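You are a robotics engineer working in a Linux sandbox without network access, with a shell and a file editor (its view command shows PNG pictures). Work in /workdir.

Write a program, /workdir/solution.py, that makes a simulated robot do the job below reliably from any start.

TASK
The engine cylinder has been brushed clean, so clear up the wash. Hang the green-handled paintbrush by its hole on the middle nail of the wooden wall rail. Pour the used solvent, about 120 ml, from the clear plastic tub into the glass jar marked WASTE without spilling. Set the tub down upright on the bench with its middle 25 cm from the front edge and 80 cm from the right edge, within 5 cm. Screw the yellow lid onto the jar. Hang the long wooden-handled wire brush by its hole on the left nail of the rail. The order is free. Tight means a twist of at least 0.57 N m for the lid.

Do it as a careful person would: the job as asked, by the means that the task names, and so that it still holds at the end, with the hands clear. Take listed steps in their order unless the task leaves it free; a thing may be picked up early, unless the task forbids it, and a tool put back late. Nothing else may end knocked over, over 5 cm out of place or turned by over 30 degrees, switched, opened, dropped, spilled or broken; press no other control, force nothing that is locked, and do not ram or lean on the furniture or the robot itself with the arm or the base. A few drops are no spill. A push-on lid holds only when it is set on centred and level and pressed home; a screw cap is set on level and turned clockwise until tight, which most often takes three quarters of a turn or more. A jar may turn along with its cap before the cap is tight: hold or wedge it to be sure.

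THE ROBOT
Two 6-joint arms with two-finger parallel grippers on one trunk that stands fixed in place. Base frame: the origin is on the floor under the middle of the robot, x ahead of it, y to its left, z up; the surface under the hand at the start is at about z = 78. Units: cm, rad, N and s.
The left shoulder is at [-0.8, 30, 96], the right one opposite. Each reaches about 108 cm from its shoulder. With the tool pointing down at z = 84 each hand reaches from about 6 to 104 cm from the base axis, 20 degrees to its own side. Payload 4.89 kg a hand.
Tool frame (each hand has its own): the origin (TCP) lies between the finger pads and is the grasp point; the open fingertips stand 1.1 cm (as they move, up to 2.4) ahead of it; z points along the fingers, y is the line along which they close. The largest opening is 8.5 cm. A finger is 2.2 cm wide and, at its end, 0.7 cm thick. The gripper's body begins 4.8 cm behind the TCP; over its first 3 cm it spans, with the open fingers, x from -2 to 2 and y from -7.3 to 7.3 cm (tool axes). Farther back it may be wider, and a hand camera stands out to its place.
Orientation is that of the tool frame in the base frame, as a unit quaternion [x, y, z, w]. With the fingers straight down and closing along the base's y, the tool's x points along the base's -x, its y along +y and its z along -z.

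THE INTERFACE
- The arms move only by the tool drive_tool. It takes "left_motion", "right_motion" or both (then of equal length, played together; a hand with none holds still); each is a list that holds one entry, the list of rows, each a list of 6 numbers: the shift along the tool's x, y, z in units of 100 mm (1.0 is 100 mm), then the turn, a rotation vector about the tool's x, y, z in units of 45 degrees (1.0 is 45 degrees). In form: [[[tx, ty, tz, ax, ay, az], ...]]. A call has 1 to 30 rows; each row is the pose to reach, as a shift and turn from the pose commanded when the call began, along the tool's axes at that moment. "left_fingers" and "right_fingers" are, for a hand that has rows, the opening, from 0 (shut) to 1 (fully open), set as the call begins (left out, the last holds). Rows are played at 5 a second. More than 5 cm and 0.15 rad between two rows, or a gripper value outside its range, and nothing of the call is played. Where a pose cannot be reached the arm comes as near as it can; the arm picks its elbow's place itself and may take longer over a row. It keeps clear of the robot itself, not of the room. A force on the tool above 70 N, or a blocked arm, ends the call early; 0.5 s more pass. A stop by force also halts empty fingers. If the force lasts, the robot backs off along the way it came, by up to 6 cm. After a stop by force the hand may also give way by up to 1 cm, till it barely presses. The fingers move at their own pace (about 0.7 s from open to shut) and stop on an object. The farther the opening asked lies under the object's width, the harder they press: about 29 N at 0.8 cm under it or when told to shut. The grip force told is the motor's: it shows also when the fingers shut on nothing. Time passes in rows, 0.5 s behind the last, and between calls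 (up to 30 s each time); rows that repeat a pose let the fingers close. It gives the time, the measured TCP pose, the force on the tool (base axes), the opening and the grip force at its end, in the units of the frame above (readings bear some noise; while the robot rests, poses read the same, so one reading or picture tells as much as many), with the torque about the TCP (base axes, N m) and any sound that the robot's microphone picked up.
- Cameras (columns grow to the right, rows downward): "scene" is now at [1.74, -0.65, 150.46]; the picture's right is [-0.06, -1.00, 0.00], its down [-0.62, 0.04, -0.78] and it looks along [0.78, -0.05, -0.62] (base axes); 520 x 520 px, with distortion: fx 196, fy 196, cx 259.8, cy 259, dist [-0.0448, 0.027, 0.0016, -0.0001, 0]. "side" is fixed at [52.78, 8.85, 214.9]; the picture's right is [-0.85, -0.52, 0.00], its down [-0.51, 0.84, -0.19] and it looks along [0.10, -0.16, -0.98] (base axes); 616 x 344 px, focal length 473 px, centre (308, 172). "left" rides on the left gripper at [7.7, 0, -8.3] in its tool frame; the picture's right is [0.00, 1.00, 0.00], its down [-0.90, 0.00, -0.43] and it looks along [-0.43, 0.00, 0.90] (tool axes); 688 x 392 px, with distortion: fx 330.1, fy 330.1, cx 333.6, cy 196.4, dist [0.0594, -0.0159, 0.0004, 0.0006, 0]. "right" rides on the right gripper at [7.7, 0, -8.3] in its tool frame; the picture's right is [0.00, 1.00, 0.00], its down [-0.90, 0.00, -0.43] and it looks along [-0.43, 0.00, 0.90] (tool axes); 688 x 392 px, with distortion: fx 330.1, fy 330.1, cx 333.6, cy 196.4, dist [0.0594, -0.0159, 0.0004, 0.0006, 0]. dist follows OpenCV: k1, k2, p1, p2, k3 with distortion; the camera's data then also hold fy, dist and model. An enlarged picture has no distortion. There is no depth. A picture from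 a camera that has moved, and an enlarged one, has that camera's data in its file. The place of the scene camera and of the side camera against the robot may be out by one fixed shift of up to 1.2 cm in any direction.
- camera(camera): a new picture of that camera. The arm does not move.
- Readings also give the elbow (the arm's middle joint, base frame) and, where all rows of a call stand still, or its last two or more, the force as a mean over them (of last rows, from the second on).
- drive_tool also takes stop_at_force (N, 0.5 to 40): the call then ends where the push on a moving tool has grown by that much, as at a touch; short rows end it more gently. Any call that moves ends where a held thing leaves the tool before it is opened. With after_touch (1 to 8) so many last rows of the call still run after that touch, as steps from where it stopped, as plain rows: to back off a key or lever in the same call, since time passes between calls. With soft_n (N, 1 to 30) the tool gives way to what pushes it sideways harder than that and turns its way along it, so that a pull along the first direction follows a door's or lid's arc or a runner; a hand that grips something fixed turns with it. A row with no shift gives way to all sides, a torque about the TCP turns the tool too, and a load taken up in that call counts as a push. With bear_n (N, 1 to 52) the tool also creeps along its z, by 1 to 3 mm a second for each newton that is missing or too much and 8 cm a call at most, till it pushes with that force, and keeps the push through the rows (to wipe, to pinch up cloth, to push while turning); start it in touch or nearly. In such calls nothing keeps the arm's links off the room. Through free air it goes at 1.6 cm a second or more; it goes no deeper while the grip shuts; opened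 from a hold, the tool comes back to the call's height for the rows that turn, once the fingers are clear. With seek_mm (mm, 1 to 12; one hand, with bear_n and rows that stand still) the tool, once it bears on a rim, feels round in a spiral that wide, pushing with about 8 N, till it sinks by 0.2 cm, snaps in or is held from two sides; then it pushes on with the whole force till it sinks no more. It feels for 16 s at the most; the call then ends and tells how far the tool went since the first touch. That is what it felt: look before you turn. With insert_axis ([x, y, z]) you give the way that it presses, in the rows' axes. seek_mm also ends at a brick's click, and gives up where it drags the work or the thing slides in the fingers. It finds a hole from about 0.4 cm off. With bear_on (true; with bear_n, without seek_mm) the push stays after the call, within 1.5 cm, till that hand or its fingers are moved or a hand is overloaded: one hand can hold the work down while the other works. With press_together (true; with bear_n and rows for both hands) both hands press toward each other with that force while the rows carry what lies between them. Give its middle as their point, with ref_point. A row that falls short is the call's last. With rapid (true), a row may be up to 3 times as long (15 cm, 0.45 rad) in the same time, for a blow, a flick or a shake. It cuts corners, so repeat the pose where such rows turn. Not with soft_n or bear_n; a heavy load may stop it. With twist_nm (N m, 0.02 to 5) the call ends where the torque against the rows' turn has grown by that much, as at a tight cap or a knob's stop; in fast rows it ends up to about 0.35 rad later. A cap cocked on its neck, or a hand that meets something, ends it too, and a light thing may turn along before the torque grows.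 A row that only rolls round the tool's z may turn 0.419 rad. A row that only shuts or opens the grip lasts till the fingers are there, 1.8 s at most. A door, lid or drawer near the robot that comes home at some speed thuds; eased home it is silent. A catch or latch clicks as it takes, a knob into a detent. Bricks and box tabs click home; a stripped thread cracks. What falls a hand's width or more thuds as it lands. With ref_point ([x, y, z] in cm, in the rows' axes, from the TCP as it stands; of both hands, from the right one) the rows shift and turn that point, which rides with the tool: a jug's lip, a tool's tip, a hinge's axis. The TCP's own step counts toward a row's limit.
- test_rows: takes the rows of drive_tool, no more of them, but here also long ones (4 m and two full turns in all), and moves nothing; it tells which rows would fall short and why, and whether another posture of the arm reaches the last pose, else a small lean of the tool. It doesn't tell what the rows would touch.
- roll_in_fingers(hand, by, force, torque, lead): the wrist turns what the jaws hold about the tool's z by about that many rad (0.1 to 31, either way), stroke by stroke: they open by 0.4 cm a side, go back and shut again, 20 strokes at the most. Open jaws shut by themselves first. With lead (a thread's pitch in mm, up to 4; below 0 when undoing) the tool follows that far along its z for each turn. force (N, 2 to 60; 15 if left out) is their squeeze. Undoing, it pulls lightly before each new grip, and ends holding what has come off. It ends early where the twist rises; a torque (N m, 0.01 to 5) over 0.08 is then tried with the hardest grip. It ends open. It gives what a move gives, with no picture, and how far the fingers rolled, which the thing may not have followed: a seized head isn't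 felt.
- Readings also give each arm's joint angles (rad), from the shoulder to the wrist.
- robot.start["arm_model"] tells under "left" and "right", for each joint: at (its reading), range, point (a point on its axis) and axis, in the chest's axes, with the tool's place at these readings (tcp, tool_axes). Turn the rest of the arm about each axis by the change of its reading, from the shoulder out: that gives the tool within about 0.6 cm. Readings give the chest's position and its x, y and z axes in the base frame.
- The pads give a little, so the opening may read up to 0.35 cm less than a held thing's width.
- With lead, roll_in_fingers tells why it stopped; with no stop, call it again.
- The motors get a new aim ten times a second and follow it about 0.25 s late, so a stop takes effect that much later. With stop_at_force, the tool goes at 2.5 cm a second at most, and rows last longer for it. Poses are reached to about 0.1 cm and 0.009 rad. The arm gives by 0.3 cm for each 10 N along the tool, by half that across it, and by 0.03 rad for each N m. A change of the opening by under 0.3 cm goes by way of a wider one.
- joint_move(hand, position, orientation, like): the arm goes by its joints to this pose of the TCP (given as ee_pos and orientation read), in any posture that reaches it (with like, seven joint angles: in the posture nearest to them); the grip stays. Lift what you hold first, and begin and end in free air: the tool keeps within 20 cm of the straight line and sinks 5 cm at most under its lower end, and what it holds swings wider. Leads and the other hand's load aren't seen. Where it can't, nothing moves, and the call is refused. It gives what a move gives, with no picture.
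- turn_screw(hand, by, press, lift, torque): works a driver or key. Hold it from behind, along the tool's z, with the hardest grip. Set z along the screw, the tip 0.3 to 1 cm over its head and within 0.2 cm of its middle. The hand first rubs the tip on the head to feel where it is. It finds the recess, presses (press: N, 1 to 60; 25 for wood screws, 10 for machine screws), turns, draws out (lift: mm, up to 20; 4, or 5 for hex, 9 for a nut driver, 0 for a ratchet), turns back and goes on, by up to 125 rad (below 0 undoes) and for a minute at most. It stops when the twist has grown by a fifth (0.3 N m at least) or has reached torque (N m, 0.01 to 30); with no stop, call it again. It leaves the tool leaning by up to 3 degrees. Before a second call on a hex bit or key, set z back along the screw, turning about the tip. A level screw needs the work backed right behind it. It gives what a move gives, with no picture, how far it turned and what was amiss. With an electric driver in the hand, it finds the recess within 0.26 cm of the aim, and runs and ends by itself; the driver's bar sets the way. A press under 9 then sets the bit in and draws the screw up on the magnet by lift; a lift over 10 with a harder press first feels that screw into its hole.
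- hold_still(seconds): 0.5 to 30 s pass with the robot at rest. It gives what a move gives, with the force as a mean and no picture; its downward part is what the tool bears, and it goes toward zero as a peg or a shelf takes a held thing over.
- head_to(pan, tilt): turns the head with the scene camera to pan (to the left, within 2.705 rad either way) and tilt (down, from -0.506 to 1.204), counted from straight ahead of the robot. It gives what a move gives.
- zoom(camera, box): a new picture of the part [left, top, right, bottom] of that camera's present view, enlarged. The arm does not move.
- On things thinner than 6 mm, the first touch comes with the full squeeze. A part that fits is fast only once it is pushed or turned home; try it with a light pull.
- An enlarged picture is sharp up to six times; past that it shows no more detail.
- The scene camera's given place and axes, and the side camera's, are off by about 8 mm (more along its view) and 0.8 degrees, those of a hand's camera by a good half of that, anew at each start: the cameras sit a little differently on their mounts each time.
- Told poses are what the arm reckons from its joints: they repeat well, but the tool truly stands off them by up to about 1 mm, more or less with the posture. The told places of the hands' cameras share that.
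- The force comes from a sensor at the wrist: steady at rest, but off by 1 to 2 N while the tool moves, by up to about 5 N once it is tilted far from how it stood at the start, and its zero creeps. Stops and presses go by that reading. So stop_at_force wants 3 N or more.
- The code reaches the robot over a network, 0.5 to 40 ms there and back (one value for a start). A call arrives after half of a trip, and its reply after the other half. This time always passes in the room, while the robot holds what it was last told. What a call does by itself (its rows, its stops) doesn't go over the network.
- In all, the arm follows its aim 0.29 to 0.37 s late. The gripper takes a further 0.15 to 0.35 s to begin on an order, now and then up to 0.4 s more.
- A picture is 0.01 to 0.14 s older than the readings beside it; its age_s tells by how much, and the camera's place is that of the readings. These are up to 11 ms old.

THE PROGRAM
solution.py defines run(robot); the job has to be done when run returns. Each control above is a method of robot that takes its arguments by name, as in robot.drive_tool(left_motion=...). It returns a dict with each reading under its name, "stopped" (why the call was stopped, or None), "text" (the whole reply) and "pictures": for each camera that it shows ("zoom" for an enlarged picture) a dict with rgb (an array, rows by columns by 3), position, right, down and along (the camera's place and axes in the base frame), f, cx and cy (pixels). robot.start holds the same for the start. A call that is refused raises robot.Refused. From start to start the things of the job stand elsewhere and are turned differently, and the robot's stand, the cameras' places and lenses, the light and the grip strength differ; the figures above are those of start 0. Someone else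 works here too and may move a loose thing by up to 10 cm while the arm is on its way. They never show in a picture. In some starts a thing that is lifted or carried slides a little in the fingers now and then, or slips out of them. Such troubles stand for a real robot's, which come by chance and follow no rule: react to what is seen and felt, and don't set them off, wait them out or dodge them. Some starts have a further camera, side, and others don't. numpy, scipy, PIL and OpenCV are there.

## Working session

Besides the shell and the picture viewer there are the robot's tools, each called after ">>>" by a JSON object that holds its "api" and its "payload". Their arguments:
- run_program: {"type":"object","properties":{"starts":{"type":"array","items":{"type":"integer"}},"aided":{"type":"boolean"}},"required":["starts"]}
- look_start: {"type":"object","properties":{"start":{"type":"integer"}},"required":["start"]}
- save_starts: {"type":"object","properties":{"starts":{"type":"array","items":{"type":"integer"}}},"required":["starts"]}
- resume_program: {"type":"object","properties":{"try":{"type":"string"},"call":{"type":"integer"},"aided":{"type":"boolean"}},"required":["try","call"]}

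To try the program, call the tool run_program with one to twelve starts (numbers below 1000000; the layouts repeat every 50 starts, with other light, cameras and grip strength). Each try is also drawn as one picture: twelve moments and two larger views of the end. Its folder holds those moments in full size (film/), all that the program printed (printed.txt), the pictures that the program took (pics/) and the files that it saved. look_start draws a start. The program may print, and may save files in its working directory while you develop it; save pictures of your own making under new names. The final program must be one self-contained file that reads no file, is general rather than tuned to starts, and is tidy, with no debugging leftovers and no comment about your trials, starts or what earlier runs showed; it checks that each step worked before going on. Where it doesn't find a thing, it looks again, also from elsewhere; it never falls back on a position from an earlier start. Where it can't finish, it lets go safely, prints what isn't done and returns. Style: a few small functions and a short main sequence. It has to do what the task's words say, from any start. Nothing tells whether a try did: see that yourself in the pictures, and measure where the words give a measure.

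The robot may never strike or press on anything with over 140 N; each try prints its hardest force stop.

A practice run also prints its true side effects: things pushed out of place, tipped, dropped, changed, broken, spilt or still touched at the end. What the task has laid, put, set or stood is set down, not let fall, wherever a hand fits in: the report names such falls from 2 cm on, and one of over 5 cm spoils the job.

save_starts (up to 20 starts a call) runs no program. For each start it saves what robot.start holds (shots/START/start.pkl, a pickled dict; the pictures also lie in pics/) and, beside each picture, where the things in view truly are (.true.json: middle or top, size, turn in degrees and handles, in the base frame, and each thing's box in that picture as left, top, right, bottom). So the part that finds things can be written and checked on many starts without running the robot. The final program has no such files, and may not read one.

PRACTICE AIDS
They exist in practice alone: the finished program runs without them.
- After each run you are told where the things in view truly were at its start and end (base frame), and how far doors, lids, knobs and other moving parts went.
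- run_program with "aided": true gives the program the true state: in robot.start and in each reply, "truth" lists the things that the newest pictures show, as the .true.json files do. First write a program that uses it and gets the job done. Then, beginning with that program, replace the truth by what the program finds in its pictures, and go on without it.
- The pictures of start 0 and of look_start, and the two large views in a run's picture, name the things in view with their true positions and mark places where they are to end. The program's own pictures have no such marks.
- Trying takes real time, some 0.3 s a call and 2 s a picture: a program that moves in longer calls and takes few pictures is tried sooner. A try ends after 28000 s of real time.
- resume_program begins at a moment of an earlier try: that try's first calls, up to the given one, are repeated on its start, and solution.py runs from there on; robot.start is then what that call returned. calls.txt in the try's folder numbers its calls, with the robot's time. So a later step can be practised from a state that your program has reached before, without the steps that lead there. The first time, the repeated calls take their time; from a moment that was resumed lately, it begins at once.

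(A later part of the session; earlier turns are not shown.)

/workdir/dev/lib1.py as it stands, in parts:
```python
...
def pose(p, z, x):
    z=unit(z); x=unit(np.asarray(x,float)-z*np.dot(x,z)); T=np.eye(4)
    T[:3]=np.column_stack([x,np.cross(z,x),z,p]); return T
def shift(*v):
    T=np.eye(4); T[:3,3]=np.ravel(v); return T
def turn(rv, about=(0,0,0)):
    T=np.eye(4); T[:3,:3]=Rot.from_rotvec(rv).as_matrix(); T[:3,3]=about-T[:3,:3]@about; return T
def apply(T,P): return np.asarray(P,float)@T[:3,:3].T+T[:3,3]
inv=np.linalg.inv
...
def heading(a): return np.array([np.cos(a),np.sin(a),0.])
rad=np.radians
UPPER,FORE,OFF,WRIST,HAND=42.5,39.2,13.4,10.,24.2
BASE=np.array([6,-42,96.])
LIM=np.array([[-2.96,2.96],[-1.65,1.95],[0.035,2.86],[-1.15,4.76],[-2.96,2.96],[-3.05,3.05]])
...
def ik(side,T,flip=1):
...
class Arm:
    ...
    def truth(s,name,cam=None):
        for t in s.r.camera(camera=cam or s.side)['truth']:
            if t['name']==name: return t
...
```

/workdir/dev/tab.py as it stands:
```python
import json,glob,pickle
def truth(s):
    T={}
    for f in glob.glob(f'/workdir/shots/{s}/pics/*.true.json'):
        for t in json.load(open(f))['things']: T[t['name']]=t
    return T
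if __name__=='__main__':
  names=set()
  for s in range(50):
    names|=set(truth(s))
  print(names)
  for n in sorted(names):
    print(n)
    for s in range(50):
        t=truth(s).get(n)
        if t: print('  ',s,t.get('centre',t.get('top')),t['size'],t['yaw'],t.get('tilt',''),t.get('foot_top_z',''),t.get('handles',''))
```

View /tmp/a.png

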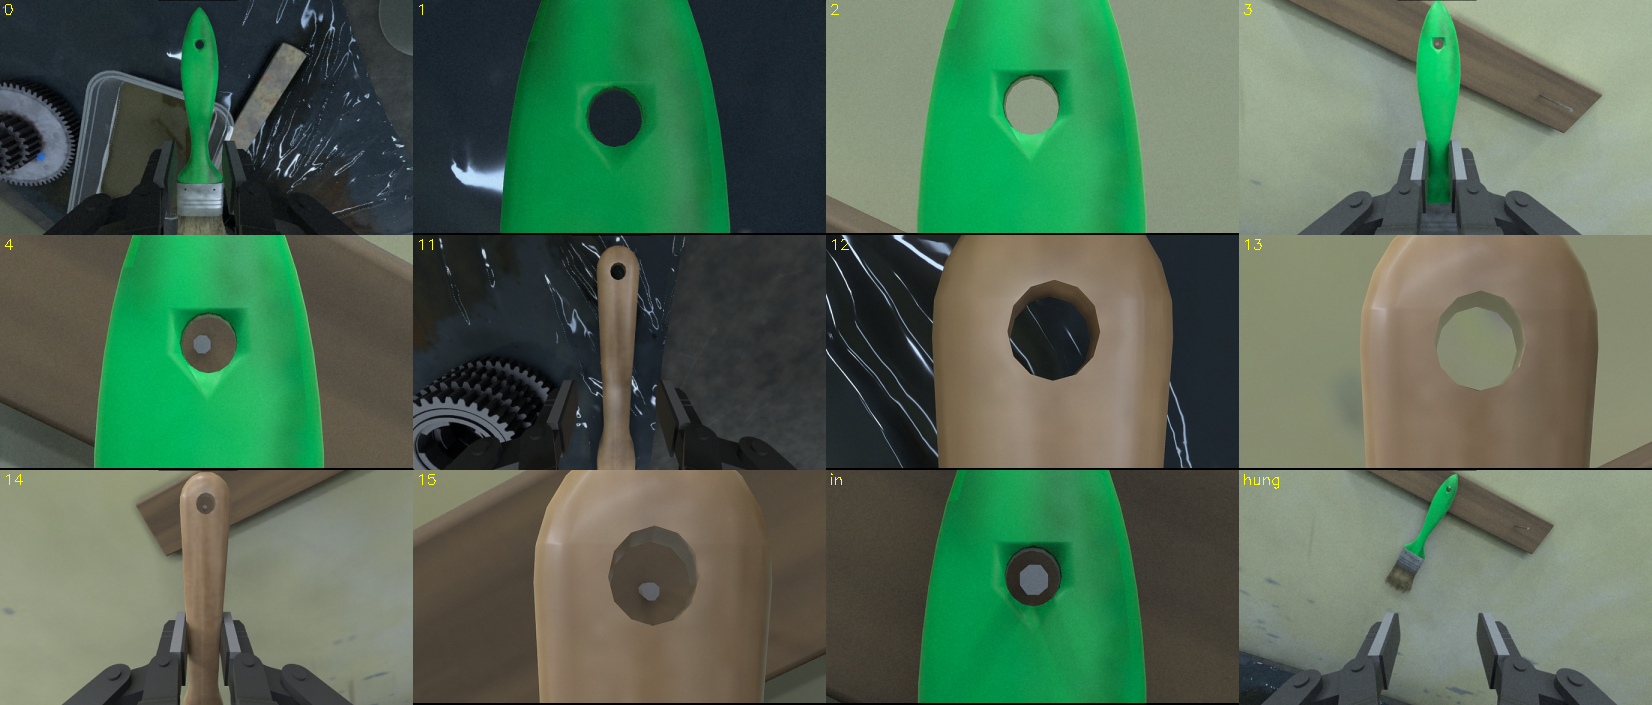

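```bash
cd /workdir/dev; cat > pourplan.py <<'EOF'
from lib1 import *
from tab import truth
from scipy.spatial.distance import cdist
def links(q):
    e=heading(q[0]); n=np.cross(Z,e)
    E=BASE+UPPER*(np.sin(q[1])*e+np.cos(q[1])*Z); W=E+FORE*(np.sin(q[1]+q[2])*e+np.cos(q[1]+q[2])*Z)
    pts=[BASE,BASE+OFF*n,E+OFF*n,E,W]
    return np.vstack([np.linspace(a,b,9) for a,b in zip(pts,pts[1:])])
H=pose([-7.2,0,0],-Z,-Y)@turn(X*rad(8))@shift(0,0,0.1)
TUB=apply(inv(H),[[x,y,z] for x in (-7.8,0,7.8) for y in (-5.4,5.4) for z in (0,-5.5)])
def at(J,hd,th,c):
    lip=shift(6.9,4.6*c,0)@turn(Z*rad(45*c))
    th=rad(th); h=max(5.5*np.cos(th),1)+1.2
    return shift(J)@turn(Z*rad(hd))@shift(-1,0,h)@turn(Y*th)@inv(lip)@H
def score(J,hd,c):
    o=[];Q=[]
    for t in range(0,91,10):
        T=at(J,hd,t,c); q,m=ik('right',T); Q.append(q); P=links(q)
        hand=apply(T,np.vstack([TUB,[[10,0,-9],[0,0,-10]]])); w=apply(T,[0,0,-HAND])
        o.append([m,20*min((q-LIM[:,0]).min(),(LIM[:,1]-q).min()),20*(np.sin(q[4])-0.3),cdist(P,hand).min()-7,min(hand[:,0].min(),w[0]-5)-20,P[-1,2]-97])
    return np.min(o,0) if np.abs(np.diff(Q,axis=0)).max()<1 else -9*np.ones(6)
print(score([56.9,-25.2,91.8],20,1))
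for x in (34,42,50,58,66,74):
    row=''
    for y in (-58,-48,-35,-20,-5,8):
        J=np.array([x,y,91.8]); b=[]
        for c in (1,-1):
            s,hd=max((score(J,hd,c).min(),hd) for hd in range(-180,180,10)); b.append(f'{s:4.1f}@{hd:4d}')
        row+=' '.join(b)+' | '
    print(x,row)
D=[]
for s in range(50):
    t=truth(s)
    if 'wire brush' not in t or 'waste jar' not in t: continue
    o=np.array(t['wash bench']['top'])[:2]-[62.2,0]
    w=t['wire brush']; B=shift(w['centre'])@turn(Z*rad(w['yaw'])); J=np.array(t['waste jar']['centre'])
    g=apply(B,[[-5.3,0,0],[-13,0,0]])[:,:2]
    D.append([s,*np.linalg.norm(g-J[:2],axis=1),np.linalg.norm(J[:2]-o-[42,-25]),np.linalg.norm(J[:2]-o-[47.2,0]),np.linalg.norm(g-o-[82.1,-6.4],axis=1).min(),np.linalg.norm(g[0]-o-[64.5,50]),g[0,0],g[1,0],np.linalg.norm(g[0]-[6,42])])
D=np.array(D)
for i,n in enumerate(['grasp-jar','cam-jar','jar-lid','jar-goal','cyl','piston','gx','camx','g-base'],1):
    k=np.argsort(D[:,i])[:5]; print(n,[(int(D[j,0]),round(float(D[j,i]),1)) for j in k])
EOF
python pourplan.py
```

```text
[ 3.45 10.97 13.69 -1.14 13.2  22.54]
34  7.1@-110  2.7@ 120 |  4.8@ -80  1.3@ 130 |  4.5@-120 -1.2@ -90 |  4.8@ -80 -0.7@ -90 |  2.6@ -60  1.4@  40 |  2.7@-110  1.4@  40 | 
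42 11.2@ -90  7.3@ -90 | 10.8@ -80  6.6@ -90 | 10.6@ -60  7.1@ -90 |  8.1@ -50  4.6@ -80 |  5.4@ -50  7.0@  30 |  4.4@ -40  2.8@ -90 | 
50 10.2@ -80 10.2@ -80 | 10.6@ -70  9.6@ -70 | 10.4@ -60  8.8@ -60 | 10.4@ -40  8.4@   0 |  7.1@ -40  7.7@   0 |  2.8@ -50  6.3@ -20 | 
58  8.0@ -90 11.6@ -70 |  9.2@ -80 11.6@ -60 |  8.5@ -60 11.3@ -40 |  7.2@ -60 11.6@ -30 |  3.9@ -60  9.5@ -30 |  2.7@-180  6.7@ -30 | 
66  4.5@-100  9.7@ -80 |  5.9@ -90  9.8@ -70 |  6.1@ -80 10.5@ -50 |  4.6@ -70  8.7@ -50 |  2.7@ 160  7.3@ -40 |  2.7@ 170  4.0@ -40 | 
74  2.7@ 120  6.6@ -90 |  2.7@ 130  7.2@ -80 |  2.7@ -90  7.0@ -70 |  2.7@ 150  6.1@ -60 |  2.7@ 160  4.0@ -50 |  0.2@ 160  1.4@ -50 | 
grasp-jar [(27, 32.3), (0, 37.9), (21, 39.6), (30, 41.1), (29, 41.8)]
cam-jar [(27, 24.9), (0, 30.8), (21, 31.9), (29, 34.9), (40, 35.6)]
jar-lid [(4, 12.0), (44, 12.8), (31, 12.9), (37, 12.9), (13, 13.7)]
jar-goal [(22, 20.7), (31, 20.9), (4, 21.0), (29, 21.1), (47, 21.3)]
cyl [(40, 15.6), (27, 18.4), (0, 20.0), (48, 21.5), (21, 22.2)]
piston [(35, 11.4), (5, 15.2), (41, 15.5), (47, 15.9), (3, 17.7)]
gx [(31, 30.8), (36, 31.6), (2, 32.4), (25, 33.6), (17, 37.7)]
camx [(31, 23.7), (36, 24.7), (2, 25.9), (25, 26.5), (17, 31.3)]
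g-base [(31, 30.3), (36, 31.8), (2, 32.2), (17, 33.7), (1, 37.0)]
```

```bash
cd /workdir/dev; cat > main.py <<'EOF'
"""Clears up the wash: hangs both brushes, empties the tub into the jar, sets it down, screws the lid on.

Lengths are in cm. A pose is a 4 x 4 matrix, in the base frame unless said otherwise.
"""
from collections import namedtuple

import cv2
import numpy as np
from numpy import radians as rad
from numpy.linalg import inv, norm
from scipy.optimize import least_squares
from scipy.spatial.distance import cdist
from scipy.spatial.transform import Rotation

X, Y, Z = np.eye(3)
BENCH = 78.0      # height of the bench top
CRUISE = 104.0    # TCP height at which a hand and its load pass over the things on the bench
OPEN = 8.5        # widest opening of the fingers
TIPS = 2.4        # shut fingertips ahead of the TCP


class Failed(Exception):
    """A step did not work."""


# ---------------------------------------------------------------- geometry

def unit(v):
    return np.asarray(v, float) / norm(v, axis=-1, keepdims=True)


def heading(angle):
    return np.array([np.cos(angle), np.sin(angle), 0.0])


def pose(origin, z, x):
    z = unit(z)
    x = unit(x - z * np.dot(x, z))
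    return np.vstack([np.column_stack([x, np.cross(z, x), z, origin]), [0, 0, 0, 1]])


def shift(*v):
    return pose(np.ravel(v), Z, X)


def turn(vector):
    T = np.eye(4)
    T[:3, :3] = Rotation.from_rotvec(vector).as_matrix()
    return T


def rotvec(T):
    return Rotation.from_matrix(T[:3, :3]).as_rotvec()


def at(T):
    return T[:3, 3]


def apply(T, points):
    return np.asarray(points, float) @ T[:3, :3].T + at(T)


def raised(T, height):
    return shift(Z * max(0, height - T[2, 3])) @ T


def between(A, B, step=4.0, angle=0.13):
    """Poses in even steps on the straight way from A to B."""
    way, spin = at(B) - at(A), rotvec(inv(A) @ B)
    n = int(max(norm(way) / step, norm(spin) / angle)) + 1
    return [shift(way * k / n) @ A @ turn(spin * k / n) for k in range(1, n + 1)]


def grid(span, scale):
    """x and y of a square of half-side span, with scale points to the cm."""
    ticks = np.arange(-round(span * scale), round(span * scale) + 1) / scale
    return np.meshgrid(ticks, ticks)


# ---------------------------------------------------------------- the robot

UPPER_ARM, FOREARM, SIDESTEP, WRIST, HAND = 42.5, 39.2, 13.4, 10.0, 24.2
ARM_BASE = np.array([6.0, -42.0, 96.0])    # of the right arm; the left one is its mirror image
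JOINT_LOW = np.array([-2.96, -1.65, -np.inf, -1.15, 0.3, -3.05])
JOINT_HIGH = np.array([2.96, 1.95, 2.86, 4.76, 2.84, 3.05])


class Picture:
    """A hand camera's picture, with its colour cast and the error of its mount taken out."""

    def __init__(self, data, mount_error, cast):
        self.rgb = (data["rgb"] / cast).astype(np.float32)
        self.pose = pose(data["position"], data["along"], data["right"]) @ mount_error
        self.lens = np.array([[data["f"], 0, data["cx"]], [0, data.get("fy", data["f"]), data["cy"]], [0, 0, 1]])
        self.dist = np.zeros(5) if data.get("dist") is None else np.array(data["dist"], float)

    def pixel(self, points, camera=None):
        local = apply(inv(self.pose if camera is None else camera), points)
        x, y = (np.clip(local[..., i] / np.maximum(local[..., 2], 0.1), -1.5, 1.5) for i in (0, 1))
        k1, k2, p1, p2, k3 = self.dist
        r = x * x + y * y
        gain = 1 + r * (k1 + r * (k2 + r * k3)) + 2 * (p1 * y + p2 * x)
        return np.stack([x * gain + p2 * r, y * gain + p1 * r], -1) * self.lens.diagonal()[:2] + self.lens[:2, 2]

    def ray(self, pixels):
        xy = cv2.undistortPoints(np.array(pixels, float).reshape(-1, 1, 2), self.lens, self.dist)
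        return unit(xy.reshape(np.shape(pixels)) @ self.pose[:3, :2].T + self.pose[:3, 2])

    def flatten(self, plane, span, scale):
        """The picture as it falls on the xy plane of a pose; black where it shows nothing."""
        x, y = grid(span, scale)
        pixels = self.pixel(apply(plane, np.dstack([x, y, 0 * x])))
        return cv2.remap(self.rgb, pixels.astype(np.float32), None, cv2.INTER_LINEAR)


class Arm:
    def __init__(self, robot, side):
        self.robot, self.side = robot, side
        self.sign = 1 if side == "right" else -1
        self.mirror = np.diag([1.0, self.sign, 1, 1])
        self.mount_error, self.cast = np.eye(4), np.ones(3)
        self.read(robot.start)
        self.aim = self.pose
        self.first = Picture(robot.start["pictures"][side], self.mount_error, self.cast)
        self.mount = inv(self.pose) @ self.first.pose

    def read(self, reply):
        place, quaternion, self.force, self.moment, self.gap = (
            np.array(reply[f"{self.side}_{key}"], float)
            for key in ("ee_pos", "orientation", "wrist_force", "moment", "finger_gap"))
        self.pose = shift(place) @ turn(Rotation.from_quat(quaternion).as_rotvec())

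    def joints(self, T):
        """Joint angles for a tool pose, and how much farther the arm could stretch."""
        x, _, z, origin = (self.mirror @ T @ self.mirror)[:3].T
        centre = origin - HAND * z - ARM_BASE
        q1 = np.arctan2(centre[1], centre[0]) - np.arcsin(min(1, SIDESTEP / norm(centre[:2])))
        out, across = heading(q1), heading(q1 + np.pi / 2)
        link = unit(np.cross(z, across))
        far, high = np.array([out, Z]) @ (centre - WRIST * link)
        q3 = np.arccos(np.clip((far**2 + high**2 - UPPER_ARM**2 - FOREARM**2) / (2 * UPPER_ARM * FOREARM), -1, 1))
        q2 = np.arctan2(far, high) - np.arctan2(FOREARM * np.sin(q3), UPPER_ARM + FOREARM * np.cos(q3))
        q4 = (q2 + q3 + np.arctan2(link[2], link @ out) + 1.33) % (2 * np.pi) - 1.33
        q6 = np.arctan2(x @ np.cross(link, z), -x @ link)
        return np.array([q1, q2, q3, q4, np.arccos(z @ across), q6]), UPPER_ARM + FOREARM - np.hypot(far, high)

    def attitude(self, q):
        """The tool's orientation at these joint angles."""
        T = turn(Z * q[0]) @ turn(Y * (np.pi + q[1] + q[2] - q[3])) @ turn(X * (q[4] - np.pi / 2)) @ turn(Z * q[5])
        return self.mirror @ T @ self.mirror

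    def rolled(self, T, roll):
        """T turned about its z until the last joint stands at roll."""
        return T @ turn(Z * self.sign * (roll - self.joints(T)[0][5]))

    def slack(self, T, load=()):
        """The least room, in cm, to the end of the arm's reach, to its joint limits and to the robot's body."""
        q, stretch = self.joints(T)
        out, aside = heading(q[0]), SIDESTEP * heading(q[0] + np.pi / 2)
        elbow = ARM_BASE + UPPER_ARM * (np.sin(q[1]) * out + np.cos(q[1]) * Z)
        wrist = elbow + FOREARM * (np.sin(q[1] + q[2]) * out + np.cos(q[1] + q[2]) * Z)
        chain = [ARM_BASE, ARM_BASE + aside, elbow + aside, elbow, wrist]
        links = np.linspace(chain[:-1], chain[1:], 9).reshape(-1, 3)
        hand = apply(self.mirror @ T, [[10, 0, -9], [0, 0, -10], *load])
        return min(stretch, 20 * min(*(q - JOINT_LOW), *(JOINT_HIGH - q)), cdist(links, hand).min() - 7,
                   hand[:, 0].min() - 17, apply(T, -HAND * Z)[0] - 22, wrist[2] - BENCH - 19)

    def drive(self, path, grip=None, **options):
        """Plays a list of poses; gives the reason if it was stopped on the way."""
        if grip is not None:
            options[f"{self.side}_fingers"] = grip / OPEN
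        for start in range(0, len(path), 30):
            part = path[start:start + 30]
            rows = [[*(at(D) / 10), *(rotvec(D) / rad(45))] for D in inv(self.aim) @ np.array(part)]
            reply = self.robot.drive_tool(**{f"{self.side}_motion": [rows]}, **options)
            self.read(reply)
            arrived = not reply["stopped"] and norm(at(self.pose) - at(part[-1])) < 3
            self.aim = part[-1] if arrived else self.pose
            if not arrived:
                return reply["stopped"] or "a pose was out of reach"
        return None

    def follow(self, path, grip=None):
        stopped = self.drive(path + path[-1:] * 2, grip)
        if stopped:
            raise Failed(f"the {self.side} arm was stopped: {stopped}")

    def line(self, T, step=4.0, grip=None):
        self.follow(between(self.aim, T, step), grip)

    def feel(self, T, force=5, step=0.3):
        """Creeps toward T; tells whether it touched something on the way."""
        return bool(self.drive(between(self.aim, T, step) + [T], stop_at_force=force))

    def travel(self, T, grip=None, level=False):
        """Goes straight to T with the wrist turning the way its joints allow; level keeps a load upright."""
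        start, a, b = self.aim, self.joints(self.aim)[0], self.joints(T)[0]
        way, swing = at(T) - at(start), self.sign * ((b - a)[0] - (b - a)[5])
        yaw = rotvec(T @ inv(start))[2]
        yaw += 2 * np.pi * round((swing - yaw) / (2 * np.pi))
        n = int(max(np.abs(b - a).max() / 0.08, norm(way) / (1.5 if level else 3))) + 2
        path = [start]
        for k in (1 - np.cos(np.linspace(0, np.pi, n + 1)[1:])) / 2:
            facing = turn(Z * yaw * k) @ start if level else self.attitude(a + (b - a) * k)
            path += between(path[-1], shift(at(start) + way * k - at(facing)) @ facing, 4.9, 0.148)
        self.follow(path[1:] + between(path[-1], T), grip)

    def grip(self, opening):
        self.drive([self.aim] * 4, opening)

    def rise(self):
        if self.aim[2, 3] < CRUISE - 1:
            self.line(raised(self.aim, CRUISE), 2)

    def park(self):
        self.rise()
        self.travel(pose([42, -58 * self.sign, 122], -Z, -X))

    def look(self):
        data = self.robot.camera(camera=self.side)["pictures"][self.side]
        return Picture(data, self.mount_error, self.cast)

    def zoom(self, point, radius):
        """An enlarged picture of what lies within radius of a point."""
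        camera = self.pose @ self.mount @ self.mount_error
        centre, size = self.first.pixel(point, camera), np.array(self.first.rgb.shape[1::-1])
        if (centre < 0).any() or (centre > size).any():
            raise Failed("a place to look at is out of the camera's view")
        half = radius * self.first.lens[0, 0] / apply(inv(camera), point)[2]
        box = [int(v) for v in (*np.maximum(centre - half, 0), *np.minimum(centre + half, size))]
        data = self.robot.zoom(camera=self.side, box=box)["pictures"]["zoom"]
        return Picture(data, self.mount_error, self.cast)


# ---------------------------------------------------------------- what the things look like

def ramp(value, low, high):
    return np.clip((value - low) / (high - low), 0, 1)


def narrow(image, width):
    """Keeps what stands out in streaks under width pixels wide."""
    return cv2.morphologyEx(image, cv2.MORPH_TOPHAT, cv2.getStructuringElement(cv2.MORPH_ELLIPSE, (int(width) | 1,) * 2))


def yellow(rgb, scale=None):
    r, g, b = cv2.split(rgb)
    return ramp((np.minimum(r, g) - b) / (np.maximum(r, g) + 60), 0.12, 0.28)


def yellow_streak(rgb, scale):
    r, g, b = cv2.split(rgb)
    return ramp(narrow(np.minimum(r, g) - b, scale) / (np.maximum(r, g) + 60), 0.03, 0.14)


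def green(rgb, scale=None):
    r, g, b = cv2.split(rgb)
    return ramp((g - np.maximum(r, b)) / (g + 60), 0.12, 0.26)


def wood(rgb, scale=None):
    r, g, b = cv2.split(rgb)
    return np.minimum(ramp((r - b) / (r + 60), 0.06, 0.16), ramp((r - g) / (r + 60), 0.01, 0.06))


def pale_streak(rgb, scale):
    light = np.log(cv2.GaussianBlur(rgb.min(-1), (0, 0), 0.12 * scale) + 10)
    return ramp(narrow(light, 1.6 * scale), 0.05, 0.3)


def disc(radius, bore=-1):
    return lambda x, y: (np.hypot(x, y) < radius) & (np.hypot(x, y) > bore)


def handle(stations, half_widths):
    return lambda x, y: np.abs(y) < np.interp(x, stations, half_widths, left=0, right=0)


def tub_rim(x, y):
    return disc(2.0, 1.3)(np.maximum(np.abs(x) - 5.8, 0), np.maximum(np.abs(y) - 3.45, 0))


# A thing is known by the colour of a level outline: it lies at one of heights over the bench, reaches size
# from its middle and repeats itself after symmetry degrees. A brush's x points toward its hole.
Thing = namedtuple("Thing", "name colour outline heights size symmetry contrast")
LID_RADIUS, JAR_RING, JAR_MOUTH, TUB_HEIGHT = 4.26, 12.4, 13.8, 5.5
LID = Thing("lid", yellow, disc(LID_RADIUS), (0.75,), 4.3, 1, 0.65)
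JAR = Thing("jar", yellow_streak, disc(4.18, 3.82), (JAR_RING,), 5.0, 1, 0.4)
TUB = Thing("tub", pale_streak, tub_rim, (TUB_HEIGHT,), 8.8, 180, 0.4)
PAINTBRUSH = Thing("paintbrush", green, handle([-6, -5, -4, -2.8, 0, 2.2, 4, 5, 6],
                                               [1.75, 1.3, 0.75, 0.65, 0.95, 1.2, 1.0, 0.65, 0]),
                   (TUB_HEIGHT + 0.6, 0.6), 6.3, 360, 0.6)
WIRE_BRUSH = Thing("wire brush", wood, handle([-13.3, -13, -12, -1, 0.5, 2, 10, 12.2, 13, 13.3],
                                              [0, 0.9, 1.5, 1.5, 1.05, 0.95, 1.17, 1.17, 0.75, 0]),
                   (3.4,), 13.3, 360, 0.6)


# ---------------------------------------------------------------- seeing

def match(picture, thing, plane, span, scale, angles):
    """The best contrast of a thing's outline within span of a plane's origin, and the thing's pose there."""
    x, y = grid(thing.size + 1, scale)
    image = thing.colour(picture.flatten(plane, span + thing.size + 1, scale), scale)
    border = cv2.getStructuringElement(cv2.MORPH_ELLIPSE, (int(1.5 * scale) | 1,) * 2)
    fits = []
    for a in rad(angles):
        inside = thing.outline(x * np.cos(a) + y * np.sin(a), y * np.cos(a) - x * np.sin(a)).astype(np.float32)
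        around = cv2.dilate(inside, border) - inside
        contrast = cv2.matchTemplate(image, inside / inside.sum() - around / around.sum(), cv2.TM_CCORR)
        _, best, _, spot = cv2.minMaxLoc(cv2.GaussianBlur(contrast, (0, 0), 0.06 * scale))
        fits.append((best, plane @ shift(*(np.array(spot) - len(contrast) // 2) / scale, 0) @ turn(Z * a)))
    return max(fits, key=lambda fit: fit[0])


def locate(picture, thing, near, span):
    """The pose of a thing that the picture shows within span of a place, or None."""
    angles = np.arange(0, thing.symmetry, 3)
    rough = [match(picture, thing, shift(*near[:2], BENCH + height), span, 4, angles) for height in thing.heights]
    _, place = max(rough, key=lambda fit: fit[0])
    contrast, place = match(picture, thing, place, 1, 16, np.arange(-3, 3.1, 0.5) if len(angles) > 1 else [0])
    return place if contrast > thing.contrast else None


def find_circle(picture, radii):
    """Centre and radius, in pixels, of the circle that differs from its surroundings most on all sides."""
    image = cv2.GaussianBlur(np.log(picture.rgb + 20), (0, 0), 1.2)
    slope_x, slope_y = cv2.Sobel(image, -1, 1, 0), cv2.Sobel(image, -1, 0, 1)
    spokes = [heading(a)[:2] for a in rad(np.arange(0, 360, 15))]
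    edges = [np.maximum(norm(slope_x * c + slope_y * s, axis=-1) - norm(slope_y * c - slope_x * s, axis=-1), 0)
             .astype(np.float32) ** 0.5 for c, s in spokes]
    fits = []
    for radius in radii:
        votes = sum(cv2.warpAffine(edge, np.column_stack([np.eye(2), -radius * spoke]), edge.shape[::-1])
                    for edge, spoke in zip(edges, spokes))
        _, best, _, centre = cv2.minMaxLoc(cv2.GaussianBlur(votes, (0, 0), 1))
        fits.append((best, centre, radius))
    return max(fits)[1:]


def sight_circle(arm, guess, radius, window):
    """Looks for a round hole or nail tip near a guess: the camera's place, the ray to it and its distance."""
    picture = arm.zoom(guess, window + radius)
    local = apply(inv(picture.pose), guess)
    expected = radius * picture.lens[0, 0] / local[2] * np.sqrt(norm(local) / local[2])
    centre, seen = find_circle(picture, expected * np.geomspace(0.78, 1.28, 21))
    return at(picture.pose), picture.ray(centre), norm(local) * expected / seen


def overlook(arm, spot, distance):
    """A pose that points at a spot from above, leaning no more than the arm's reach asks for."""
    out = unit((spot - apply(arm.mirror, ARM_BASE)) * [1, 1, 0])
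    leans = [np.sin(a) * out - np.cos(a) * Z for a in rad([0, 10, -10, 20, 30, 40])]
    views = [arm.rolled(pose(spot - distance * z, z, -out), 0) for z in leans]
    return max(views, key=lambda T: min(arm.slack(T), 3))


def search(arm, thing, seen):
    """Looks for a thing from high up, first where it was last seen, then over all the bench within reach."""
    spots = [np.array([x, y * arm.sign, BENCH]) for x, y in ((55, -28), (78, -28), (62, -5), (42, -45), (75, -50))]
    arm.rise()
    for spot in ([at(seen[thing])] if thing in seen else []) + spots:
        arm.travel(overlook(arm, spot, 42), OPEN)
        place = locate(arm.look(), thing, spot, 45)
        if place is not None:
            seen[thing] = place
            return
    raise Failed(f"the {thing.name} is nowhere to be seen")


def track(arm, thing, seen, viewpoint, **how):
    """Goes to viewpoint(the thing's pose) until the thing is seen just where expected; tells whether it is."""
    for _ in range(5):
        view = viewpoint(seen[thing])
        if len(between(arm.aim, view, 2, 0.2)) > 1:
            arm.rise()
            arm.travel(raised(view, CRUISE), **how)
        arm.line(view, 2)
        place = locate(arm.look(), thing, at(seen[thing]), 13)
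        if place is None:
            return False
        moved, seen[thing] = norm(at(place) - at(seen[thing])), place
        if moved < 0.7:
            return True
    return False


def approach(arm, thing, seen, viewpoint=None):
    """Brings an empty hand over a thing and gives the thing's pose as seen from there."""
    viewpoint = viewpoint or (lambda place: overlook(arm, at(place), 20))
    if thing not in seen or not track(arm, thing, seen, viewpoint, grip=OPEN):
        search(arm, thing, seen)
        if not track(arm, thing, seen, viewpoint, grip=OPEN):
            raise Failed(f"the {thing.name} is not to be made out from close by")
    return seen[thing]


def calibrate(arm, seen):
    """Finds how a hand's camera really sits on its mount, from the lid's outline in four views."""
    lid = at(approach(arm, LID, seen))
    inward = unit((apply(arm.mirror, ARM_BASE) - lid) * [1, 1, 0])
    circle = np.array([heading(a) for a in rad(np.arange(0, 360, 3))])
    rims, sides = np.vstack([circle * LID_RADIUS - 0.7 * Z, circle * LID_RADIUS + 0.65 * Z]), circle[::5, :2].T
    views = []
    for back, height, roll in ((0, 20, 0), (11, 21, 1.57), (11, 21, -1.57), (8, 38, 0)):
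        arm.travel(arm.rolled(pose(lid + back * inward + height * Z, -Z, X), roll))
        picture = arm.zoom(lid, 6.5)
        mask = cv2.morphologyEx(np.uint8(cv2.blur(yellow(picture.rgb), (3, 3)) > 0.5), cv2.MORPH_OPEN, np.ones((9, 9)))
        blobs = cv2.findContours(mask, cv2.RETR_EXTERNAL, cv2.CHAIN_APPROX_NONE)[0]
        if not blobs:
            raise Failed("the lid went out of view")
        views.append((picture, (max(blobs, key=cv2.contourArea)[:, 0] @ sides).max(0)))

    def misfit(p):
        outlines = [(picture.pixel(rims + [*p[6:], lid[2]], picture.pose @ shift(p[:3]) @ turn(p[3:6])) @ sides).max(0)
                    - extent for picture, extent in views]
        return np.concatenate(outlines + [p[:3] * 4, p[3:6] * 300])

    fit = least_squares(misfit, [0] * 6 + list(lid[:2]), loss="soft_l1")
    if np.percentile(np.abs(fit.fun), 85) > 4:
        raise Failed("the views of the lid do not agree")
    arm.mount_error = arm.mount_error @ shift(fit.x[:3]) @ turn(fit.x[3:6])


def bench_edge(arm, spot, outward):
    """How far along outward the bench ends: at the first long straight step in shade beyond a spot on it."""
    for extra in (0, 12):
        plane = pose(spot + extra * outward, Z, outward)
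        arm.travel(pose(at(plane) + 42 * Z, -Z, np.cross(outward, Z)), OPEN)
        flat = arm.look().flatten(plane, 40, 4)[160 - 50:160 + 50, 160:].mean(-1)
        shade = np.log(cv2.blur(flat, (2, 5)) + 10)
        steps = np.percentile(np.abs(shade[:, 3:] - shade[:, :-3]) * (cv2.erode(flat, np.ones((9, 9)))[:, 3:] > 0), 15, axis=0)
        if steps.max() > 0.1:
            return at(plane) @ outward + (np.argmax(steps > max(0.1, steps.max() / 2)) + 2) / 4
    raise Failed("an edge of the bench is not to be seen")


NAIL_AXIS = np.array([np.cos(rad(10)), 0, -np.sin(rad(10))])    # from a nail's tip into the rail
RAIL_LENGTH, NAIL_LENGTH, NAIL_RADIUS = 33.5, 4.7, 0.12


def find_rail(arm):
    """The middle of the rail's face: a long level brown bar on the wall ahead."""
    for y, z in ((-15, 120), (5, 125), (-35, 115)):
        arm.travel(pose([66, y * arm.sign, z], X + 0.2 * Z, Z))
        picture = arm.look()
        redness = cv2.blur((picture.rgb[..., 0] + 5) / (picture.rgb[..., 1] + 5), (3, 3))
        mask = cv2.morphologyEx(np.uint8(redness > 1.13 * np.median(redness)), cv2.MORPH_OPEN, np.ones((5, 5)))
        for blob in cv2.findContours(mask, cv2.RETR_EXTERNAL, cv2.CHAIN_APPROX_NONE)[0]:
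            rays = picture.ray(blob[:, 0])
            low, high = np.percentile(rays / rays[:, :1], [2, 98], axis=0)
            _, length, width = high - low
            if length > 0.4 and 5 * width < length < 8 * width:
                return at(picture.pose) + (low + high) / 2 * RAIL_LENGTH / length
    raise Failed("the rail is not to be seen")


def sight_nail(arm, guess, view, window):
    """The tip of the nail near a guess, by triangulation from both sides of a view."""
    for aside in (3, 4):
        sights = []
        for side in (-aside, aside):
            arm.travel(view @ shift(0, side, 0))
            sights.append(sight_circle(arm, guess, NAIL_RADIUS, window))
        (a, ray_a, _), (b, ray_b, _) = sights
        s, t = np.linalg.lstsq(np.column_stack([ray_a, -ray_b]), b - a, rcond=None)[0]
        a, b = a + s * ray_a, b + t * ray_b
        if norm(a - b) < 0.15 and norm(a - guess) < 1.5 * window:
            return (a + b) / 2
    raise Failed("the nail is not to be made out")
EOF
cat > t1.py <<'EOF'
import pickle
LOG={}
def run(robot):
    R,L=Arm(robot,'right'),Arm(robot,'left'); seen={}
    np.set_printoptions(precision=2,suppress=True)
    for A in (L,R):
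        A.park(); p=A.look(); c=np.median(p.rgb[:250].reshape(-1,3),0); A.cast=c/c.mean(); note(A.side,'cast',c)
    def tr(f,*a):
        try: r=f(*a); note(f.__name__,r if r is None or np.ndim(r)<2 else ''); return r
        except Failed as e: note(f.__name__,'FAILED',e)
    tr(bench_edge,R,np.array([48,-55,BENCH]),-Y)
    tr(bench_edge,R,np.array([42,-35,BENCH]),-X)
    tr(calibrate,R,seen); note(at(R.mount_error),np.degrees(rotvec(R.mount_error)))
    for t in (LID,JAR,PAINTBRUSH,TUB): tr(approach,R,t,seen)
    R.park()
    tr(bench_edge,L,np.array([42,45,BENCH]),-X)
    tr(calibrate,L,seen); note(at(L.mount_error),np.degrees(rotvec(L.mount_error)))
    tr(approach,L,WIRE_BRUSH,seen)
    L.rise()
    rail=tr(find_rail,L)
    for dy in (0,11):
        g=rail+dy*Y-NAIL_LENGTH*NAIL_AXIS
        tr(sight_nail,L,g,pose(g,NAIL_AXIS,Z)@turn(Z*rad(30))@shift(-3,0,-14),3.5)
    note('offset',OFFSET)
EOF
cat > dbg.py <<'EOF'

# ---- debug harness
import time as _time
np.set_printoptions(precision=2,suppress=True,linewidth=200)
_LOG=[]; TRUTH={}; OFFSET=np.zeros(3); _N=[0]
def note(*a): _LOG.append(f'[{_N[0]}] '+' '.join(f'{v:.2f}' if isinstance(v,(float,np.floating)) else str(v) for v in a))
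class _Robot:
    def __init__(s,r): s._r=r; s.start=r.start; s.Refused=r.Refused
    def __getattr__(s,n):
        def f(**k):
            _N[0]+=1
            r=getattr(s._r,n)(**k)
            for t in r.get('truth') or []: TRUTH[t['name']]=t
            if n=='drive_tool':
                side='left' if 'left_motion' in k else 'right'
                extra=[l[:110] for l in r['text'].split('\n') if not l.startswith(('left','right','chest','head','t:','hardest'))]
                note('  .',side[0],len(k[side+'_motion'][0]),'t',r['t'],r[side+'_ee_pos'],'F',r[side+'_wrist_force'],'Mz',r[side+'_moment'][2],'gap',r[side+'_finger_gap'],r[side+'_finger_force'],*(['!!']+extra if extra else []))
            return r
        return f
_NAMES={'lid':('lid',0),'jar':('waste jar',0),'tub':('wash tub',0),'paintbrush':('pale bristled brush',-3.5),'wire brush':('wire brush',0)}
_match=match; _last=[None]
def match(*a):
    _last[0]=_match(*a); return _last[0]
_locate=locate
def locate(picture,thing,near,span):
    r=_locate(picture,thing,near,span); c,P=_last[0]; n,o=_NAMES[thing.name]; t=TRUTH.get(n); e=''
    if t:
        e=apply(P,[o,0,0])[:2]-t['centre'][:2]
        if thing.symmetry>1: e=np.r_[e,(np.degrees(rotvec(P)[2])-t['yaw']-180+thing.symmetry/2)%thing.symmetry-thing.symmetry/2]
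    note('locate',thing.name,span,'c',c,'ok' if r is not None else 'NONE',at(P),'err',e)
    return r
_run=run
def run(robot):
    for t in robot.start.get('truth') or []:
        TRUTH[t['name']]=t
        if t['name']=='wash bench': OFFSET[:]=np.array(t['top'])-[62.2,0,78]
    t0=_time.process_time()
    try: _run(_Robot(robot))
    finally:
        note('cpu',_time.process_time()-t0); open('log.txt','w').write('\n'.join(_LOG)+'\n')
EOF
cat main.py t1.py dbg.py > ../solution.py
python - <<'EOF'
import main, pickle, numpy as np
from main import *
class R: start=pickle.load(open('../shots/3/start.pkl','rb'))
for s in ('left','right'):
    A=Arm(R,s); print(A.mount.round(2))
    for k in range(3):
        T=shift(50,-30*A.sign,110)@turn(np.random.randn(3)*.5)@pose([0,0,0],-Z,-X)
        print(np.abs(A.attitude(A.joints(T)[0])-T)[:3,:3].max(), A.joints(A.rolled(T,1.))[0][5], A.slack(T))
import glob
print([ (sorted(pickle.load(open(f'../shots/{i}/start.pkl','rb'))['pictures'])) for i in range(50)].count(['left','right','scene']))
print({tuple(sorted(pickle.load(open(f'../shots/{i}/start.pkl','rb'))['pictures'])) for i in range(50)})
EOF
```

```text
[[-0.   -0.9  -0.43  7.61]
 [ 1.   -0.   -0.   -0.09]
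 [ 0.   -0.43  0.9  -8.18]
 [ 0.    0.    0.    1.  ]]
4.996003610813204e-16 1.0 7.027487972516418
1.6653345369377348e-16 1.0 6.58324057411394
7.494005416219807e-16 0.9999999999999999 9.35007317838863
[[-0.   -0.9  -0.43  7.65]
 [ 1.   -0.   -0.   -0.02]
 [ 0.   -0.43  0.9  -8.42]
 [ 0.    0.    0.    1.  ]]
4.440892098500626e-16 1.0 11.986111856433162
4.440892098500626e-16 0.9999999999999999 3.190200939782555
6.38378239159465e-16 1.0 15.150260193556225
0
{('left', 'right', 'scene', 'side')}
```

```bash
cd /workdir/dev; python - <<'EOF'
s=open('main.py').read()
s=s.replace("((-15, 120), (5, 125), (-35, 115))","((-12, 128), (8, 134), (-32, 122))").replace("X + 0.2 * Z, Z))","X, -Z), OPEN)")
open('main.py','w').write(s)
s=open('t1.py').read()
s=s.replace("pose(g,NAIL_AXIS,Z)@turn(Z*rad(30))@shift(-3,0,-14)","pose(g,NAIL_AXIS,-Z)@shift(-4,0,-16)")
open('t1.py','w').write(s)
EOF
cat main.py t1.py dbg.py > ../solution.py
```

```text
(no output)
```

>>> {"api": "run_program", "payload": {"starts": [0,3,4,12,22,31], "aided": true}}

```text
start 0: the program ran to its end; ended at 170 s after 78 calls; force stops 0; side effects: none; picture: runs/018_start0/film.png
truly, at the start (base frame, cm): pale bristled brush middle [79.3, -27.4, 84.1], turned 54.0 degrees; middle nail top [99.5, -7.0, 130.4], turned -90.0 degrees; wash tub middle [84.7, -27.8, 80.7], turned -144.0 degrees; waste jar middle [56.9, -25.2, 84.9], turned 166.0 degrees; wash bench top [62.2, -5.0, 78.0], turned -90.0 degrees; wire brush middle [67.6, 16.3, 80.0], turned 94.0 degrees; left nail top [99.5, 4.0, 130.4], turned -90.0 degrees
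truly, at the end (base frame, cm): pale bristled brush middle [79.3, -27.4, 84.1], turned 54.0 degrees; middle nail top [99.5, -7.0, 130.4], turned -90.0 degrees; wash tub middle [84.7, -27.8, 80.7], turned -144.0 degrees; waste jar middle [56.9, -25.2, 84.9], turned 166.0 degrees; wash bench top [62.2, -5.0, 78.0], turned -90.0 degrees; wire brush middle [67.6, 16.3, 80.0], turned 94.0 degrees; left nail top [99.5, 4.0, 130.4], turned -90.0 degrees
truly, parts that move: parts scale tare button slides from 0 (shut) to 2 (open) mm: -0 at the start, -0 to -0 on the way, -0 at the end; vice jaw slides from 0 (shut) to 80 (open) mm: 0 at the start, 0 to 0 on the way, 0 at the end

start 3: the program ran to its end; ended at 162 s after 77 calls; force stops 0; side effects: none; picture: runs/018_start3/film.png
truly, at the start (base frame, cm): pale bristled brush middle [84.3, -7.4, 84.1], turned 54.0 degrees; middle nail top [104.5, 13.0, 130.4], turned -90.0 degrees; wash tub middle [89.7, -7.8, 80.7], turned -144.0 degrees; waste jar middle [51.8, -26.9, 84.9], turned 26.0 degrees; wash bench top [67.3, 15.0, 78.0], turned -90.0 degrees; wire brush middle [68.5, 42.2, 80.0], turned -106.0 degrees; left nail top [104.5, 24.0, 130.4], turned -90.0 degrees
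truly, at the end (base frame, cm): pale bristled brush middle [84.3, -7.4, 84.1], turned 54.0 degrees; middle nail top [104.5, 13.0, 130.4], turned -90.0 degrees; wash tub middle [89.7, -7.8, 80.7], turned -144.0 degrees; waste jar middle [51.8, -26.9, 84.9], turned 26.0 degrees; wash bench top [67.3, 15.0, 78.0], turned -90.0 degrees; wire brush middle [68.5, 42.2, 80.0], turned -106.0 degrees; left nail top [104.5, 24.0, 130.4], turned -90.0 degrees; vice jaw middle [26.9, -54.0, 85.0], slid to 0.0 (shut 0.0, open 8.0)
truly, parts that move: vice jaw slides from 0 (shut) to 80 (open) mm: 0 at the start, 0 to 0 on the way, 0 at the end

start 4: the program ran to its end; ended at 147 s after 74 calls; force stops 0; side effects: none; picture: runs/018_start4/film.png
truly, at the start (base frame, cm): pale bristled brush middle [84.3, -17.4, 84.1], turned 54.0 degrees; middle nail top [104.5, 3.0, 130.4], turned -90.0 degrees; wash tub middle [89.7, -17.8, 80.7], turned -144.0 degrees; waste jar middle [58.1, -15.2, 84.9], turned 90.0 degrees; wash bench top [67.3, 5.0, 78.0], turned -90.0 degrees; wire brush middle [58.8, 37.2, 80.0], turned -6.0 degrees; left nail top [104.5, 14.0, 130.4], turned -90.0 degrees
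truly, at the end (base frame, cm): pale bristled brush middle [84.3, -17.4, 84.1], turned 54.0 degrees; middle nail top [104.5, 3.0, 130.4], turned -90.0 degrees; wash tub middle [89.7, -17.8, 80.7], turned -144.0 degrees; waste jar middle [58.1, -15.2, 84.9], turned 90.0 degrees; wash bench top [67.3, 5.0, 78.0], turned -90.0 degrees; wire brush middle [58.8, 37.2, 80.0], turned -6.0 degrees; left nail top [104.5, 14.0, 130.4], turned -90.0 degrees; vice jaw middle [26.9, -64.0, 85.0], slid to 0.0 (shut 0.0, open 8.0)
truly, parts that move: vice jaw slides from 0 (shut) to 80 (open) mm: 0 at the start, 0 to 0 on the way, 0 at the end; parts scale tare button slides from 0 (shut) to 2 (open) mm: -0 at the start, -0 to -0 on the way, -0 at the end

start 12: the program ran to its end; ended at 152 s after 74 calls; force stops 0; side effects: none; picture: runs/018_start12/film.png
truly, at the start (base frame, cm): pale bristled brush middle [84.3, -27.4, 84.1], turned 54.0 degrees; middle nail top [104.5, -7.0, 130.4], turned -90.0 degrees; wash tub middle [89.7, -27.8, 80.7], turned -144.0 degrees; waste jar middle [55.9, -47.4, 84.9], turned -81.0 degrees; wash bench top [67.3, -5.0, 78.0], turned -90.0 degrees; wire brush middle [68.8, 27.3, 80.0], turned -7.0 degrees; left nail top [104.5, 4.0, 130.4], turned -90.0 degrees
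truly, at the end (base frame, cm): pale bristled brush middle [84.3, -27.4, 84.1], turned 54.0 degrees; middle nail top [104.5, -7.0, 130.4], turned -90.0 degrees; wash tub middle [89.7, -27.8, 80.7], turned -144.0 degrees; waste jar middle [55.9, -47.4, 84.9], turned -81.0 degrees; wash bench top [67.3, -5.0, 78.0], turned -90.0 degrees; wire brush middle [68.8, 27.3, 80.0], turned -7.0 degrees; left nail top [104.5, 4.0, 130.4], turned -90.0 degrees; vice jaw middle [27.0, -74.0, 85.0], slid to 0.0 (shut 0.0, open 8.0)
truly, parts that move: parts scale tare button slides from 0 (shut) to 2 (open) mm: -0 at the start, -0 to -0 on the way, -0 at the end; vice jaw slides from 0 (shut) to 80 (open) mm: 0 at the start, 0 to 0 on the way, 0 at the end

start 22: the program ran to its end; ended at 193 s after 96 calls; force stops 0; side effects: none; picture: runs/018_start22/film.png
truly, at the start (base frame, cm): pale bristled brush middle [79.3, -22.4, 84.1], turned 54.0 degrees; middle nail top [99.5, -2.0, 130.4], turned -90.0 degrees; wash tub middle [84.7, -22.8, 80.7], turned -144.0 degrees; waste jar middle [67.5, -4.2, 84.9], turned 47.0 degrees; wash bench top [62.2, 0.0, 78.0], turned -90.0 degrees; wire brush middle [57.0, 34.3, 80.0], turned -28.0 degrees; left nail top [99.5, 9.0, 130.4], turned -90.0 degrees
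truly, at the end (base frame, cm): pale bristled brush middle [79.3, -22.4, 84.1], turned 54.0 degrees; middle nail top [99.5, -2.0, 130.4], turned -90.0 degrees; wash tub middle [84.7, -22.8, 80.7], turned -144.0 degrees; waste jar middle [67.5, -4.2, 84.9], turned 47.0 degrees; wash bench top [62.2, 0.0, 78.0], turned -90.0 degrees; wire brush middle [57.0, 34.3, 80.0], turned -28.0 degrees; left nail top [99.5, 9.0, 130.4], turned -90.0 degrees; vice jaw middle [21.9, -69.0, 85.0], slid to 0.0 (shut 0.0, open 8.0)
truly, parts that move: parts scale tare button slides from 0 (shut) to 2 (open) mm: -0 at the start, -0 to -0 on the way, -0 at the end; vice jaw slides from 0 (shut) to 80 (open) mm: 0 at the start, 0 to 0 on the way, 0 at the end

start 31: the program ran to its end; ended at 179 s after 83 calls; force stops 0; side effects: none; picture: runs/018_start31/film.png
truly, at the start (base frame, cm): pale bristled brush middle [79.3, -22.4, 84.1], turned 54.0 degrees; middle nail top [99.5, -2.0, 130.4], turned -90.0 degrees; wash tub middle [84.7, -22.8, 80.7], turned -144.0 degrees; waste jar middle [53.8, -19.8, 84.9], turned 5.0 degrees; wash bench top [62.2, 0.0, 78.0], turned -90.0 degrees; wire brush middle [35.6, 22.4, 80.0], turned -24.0 degrees; left nail top [99.5, 9.0, 130.4], turned -90.0 degrees
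truly, at the end (base frame, cm): pale bristled brush middle [79.3, -22.4, 84.1], turned 54.0 degrees; middle nail top [99.5, -2.0, 130.4], turned -90.0 degrees; wash tub middle [84.7, -22.8, 80.7], turned -144.0 degrees; waste jar middle [53.8, -19.8, 84.9], turned 5.0 degrees; wash bench top [62.2, 0.0, 78.0], turned -90.0 degrees; wire brush middle [35.6, 22.4, 80.0], turned -24.0 degrees; left nail top [99.5, 9.0, 130.4], turned -90.0 degrees; vice jaw middle [21.9, -69.0, 85.0], slid to 0.0 (shut 0.0, open 8.0)
truly, parts that move: parts scale tare button slides from 0 (shut) to 2 (open) mm: -0 at the start, -0 to -0 on the way, -0 at the end; vice jaw slides from 0 (shut) to 80 (open) mm: 0 at the start, 0 to 0 on the way, 0 at the end; degreaser spray trigger turns from 0 (shut) to 20 (open) degrees: -0 at the start, -0 to -0 on the way, -0 at the end
```

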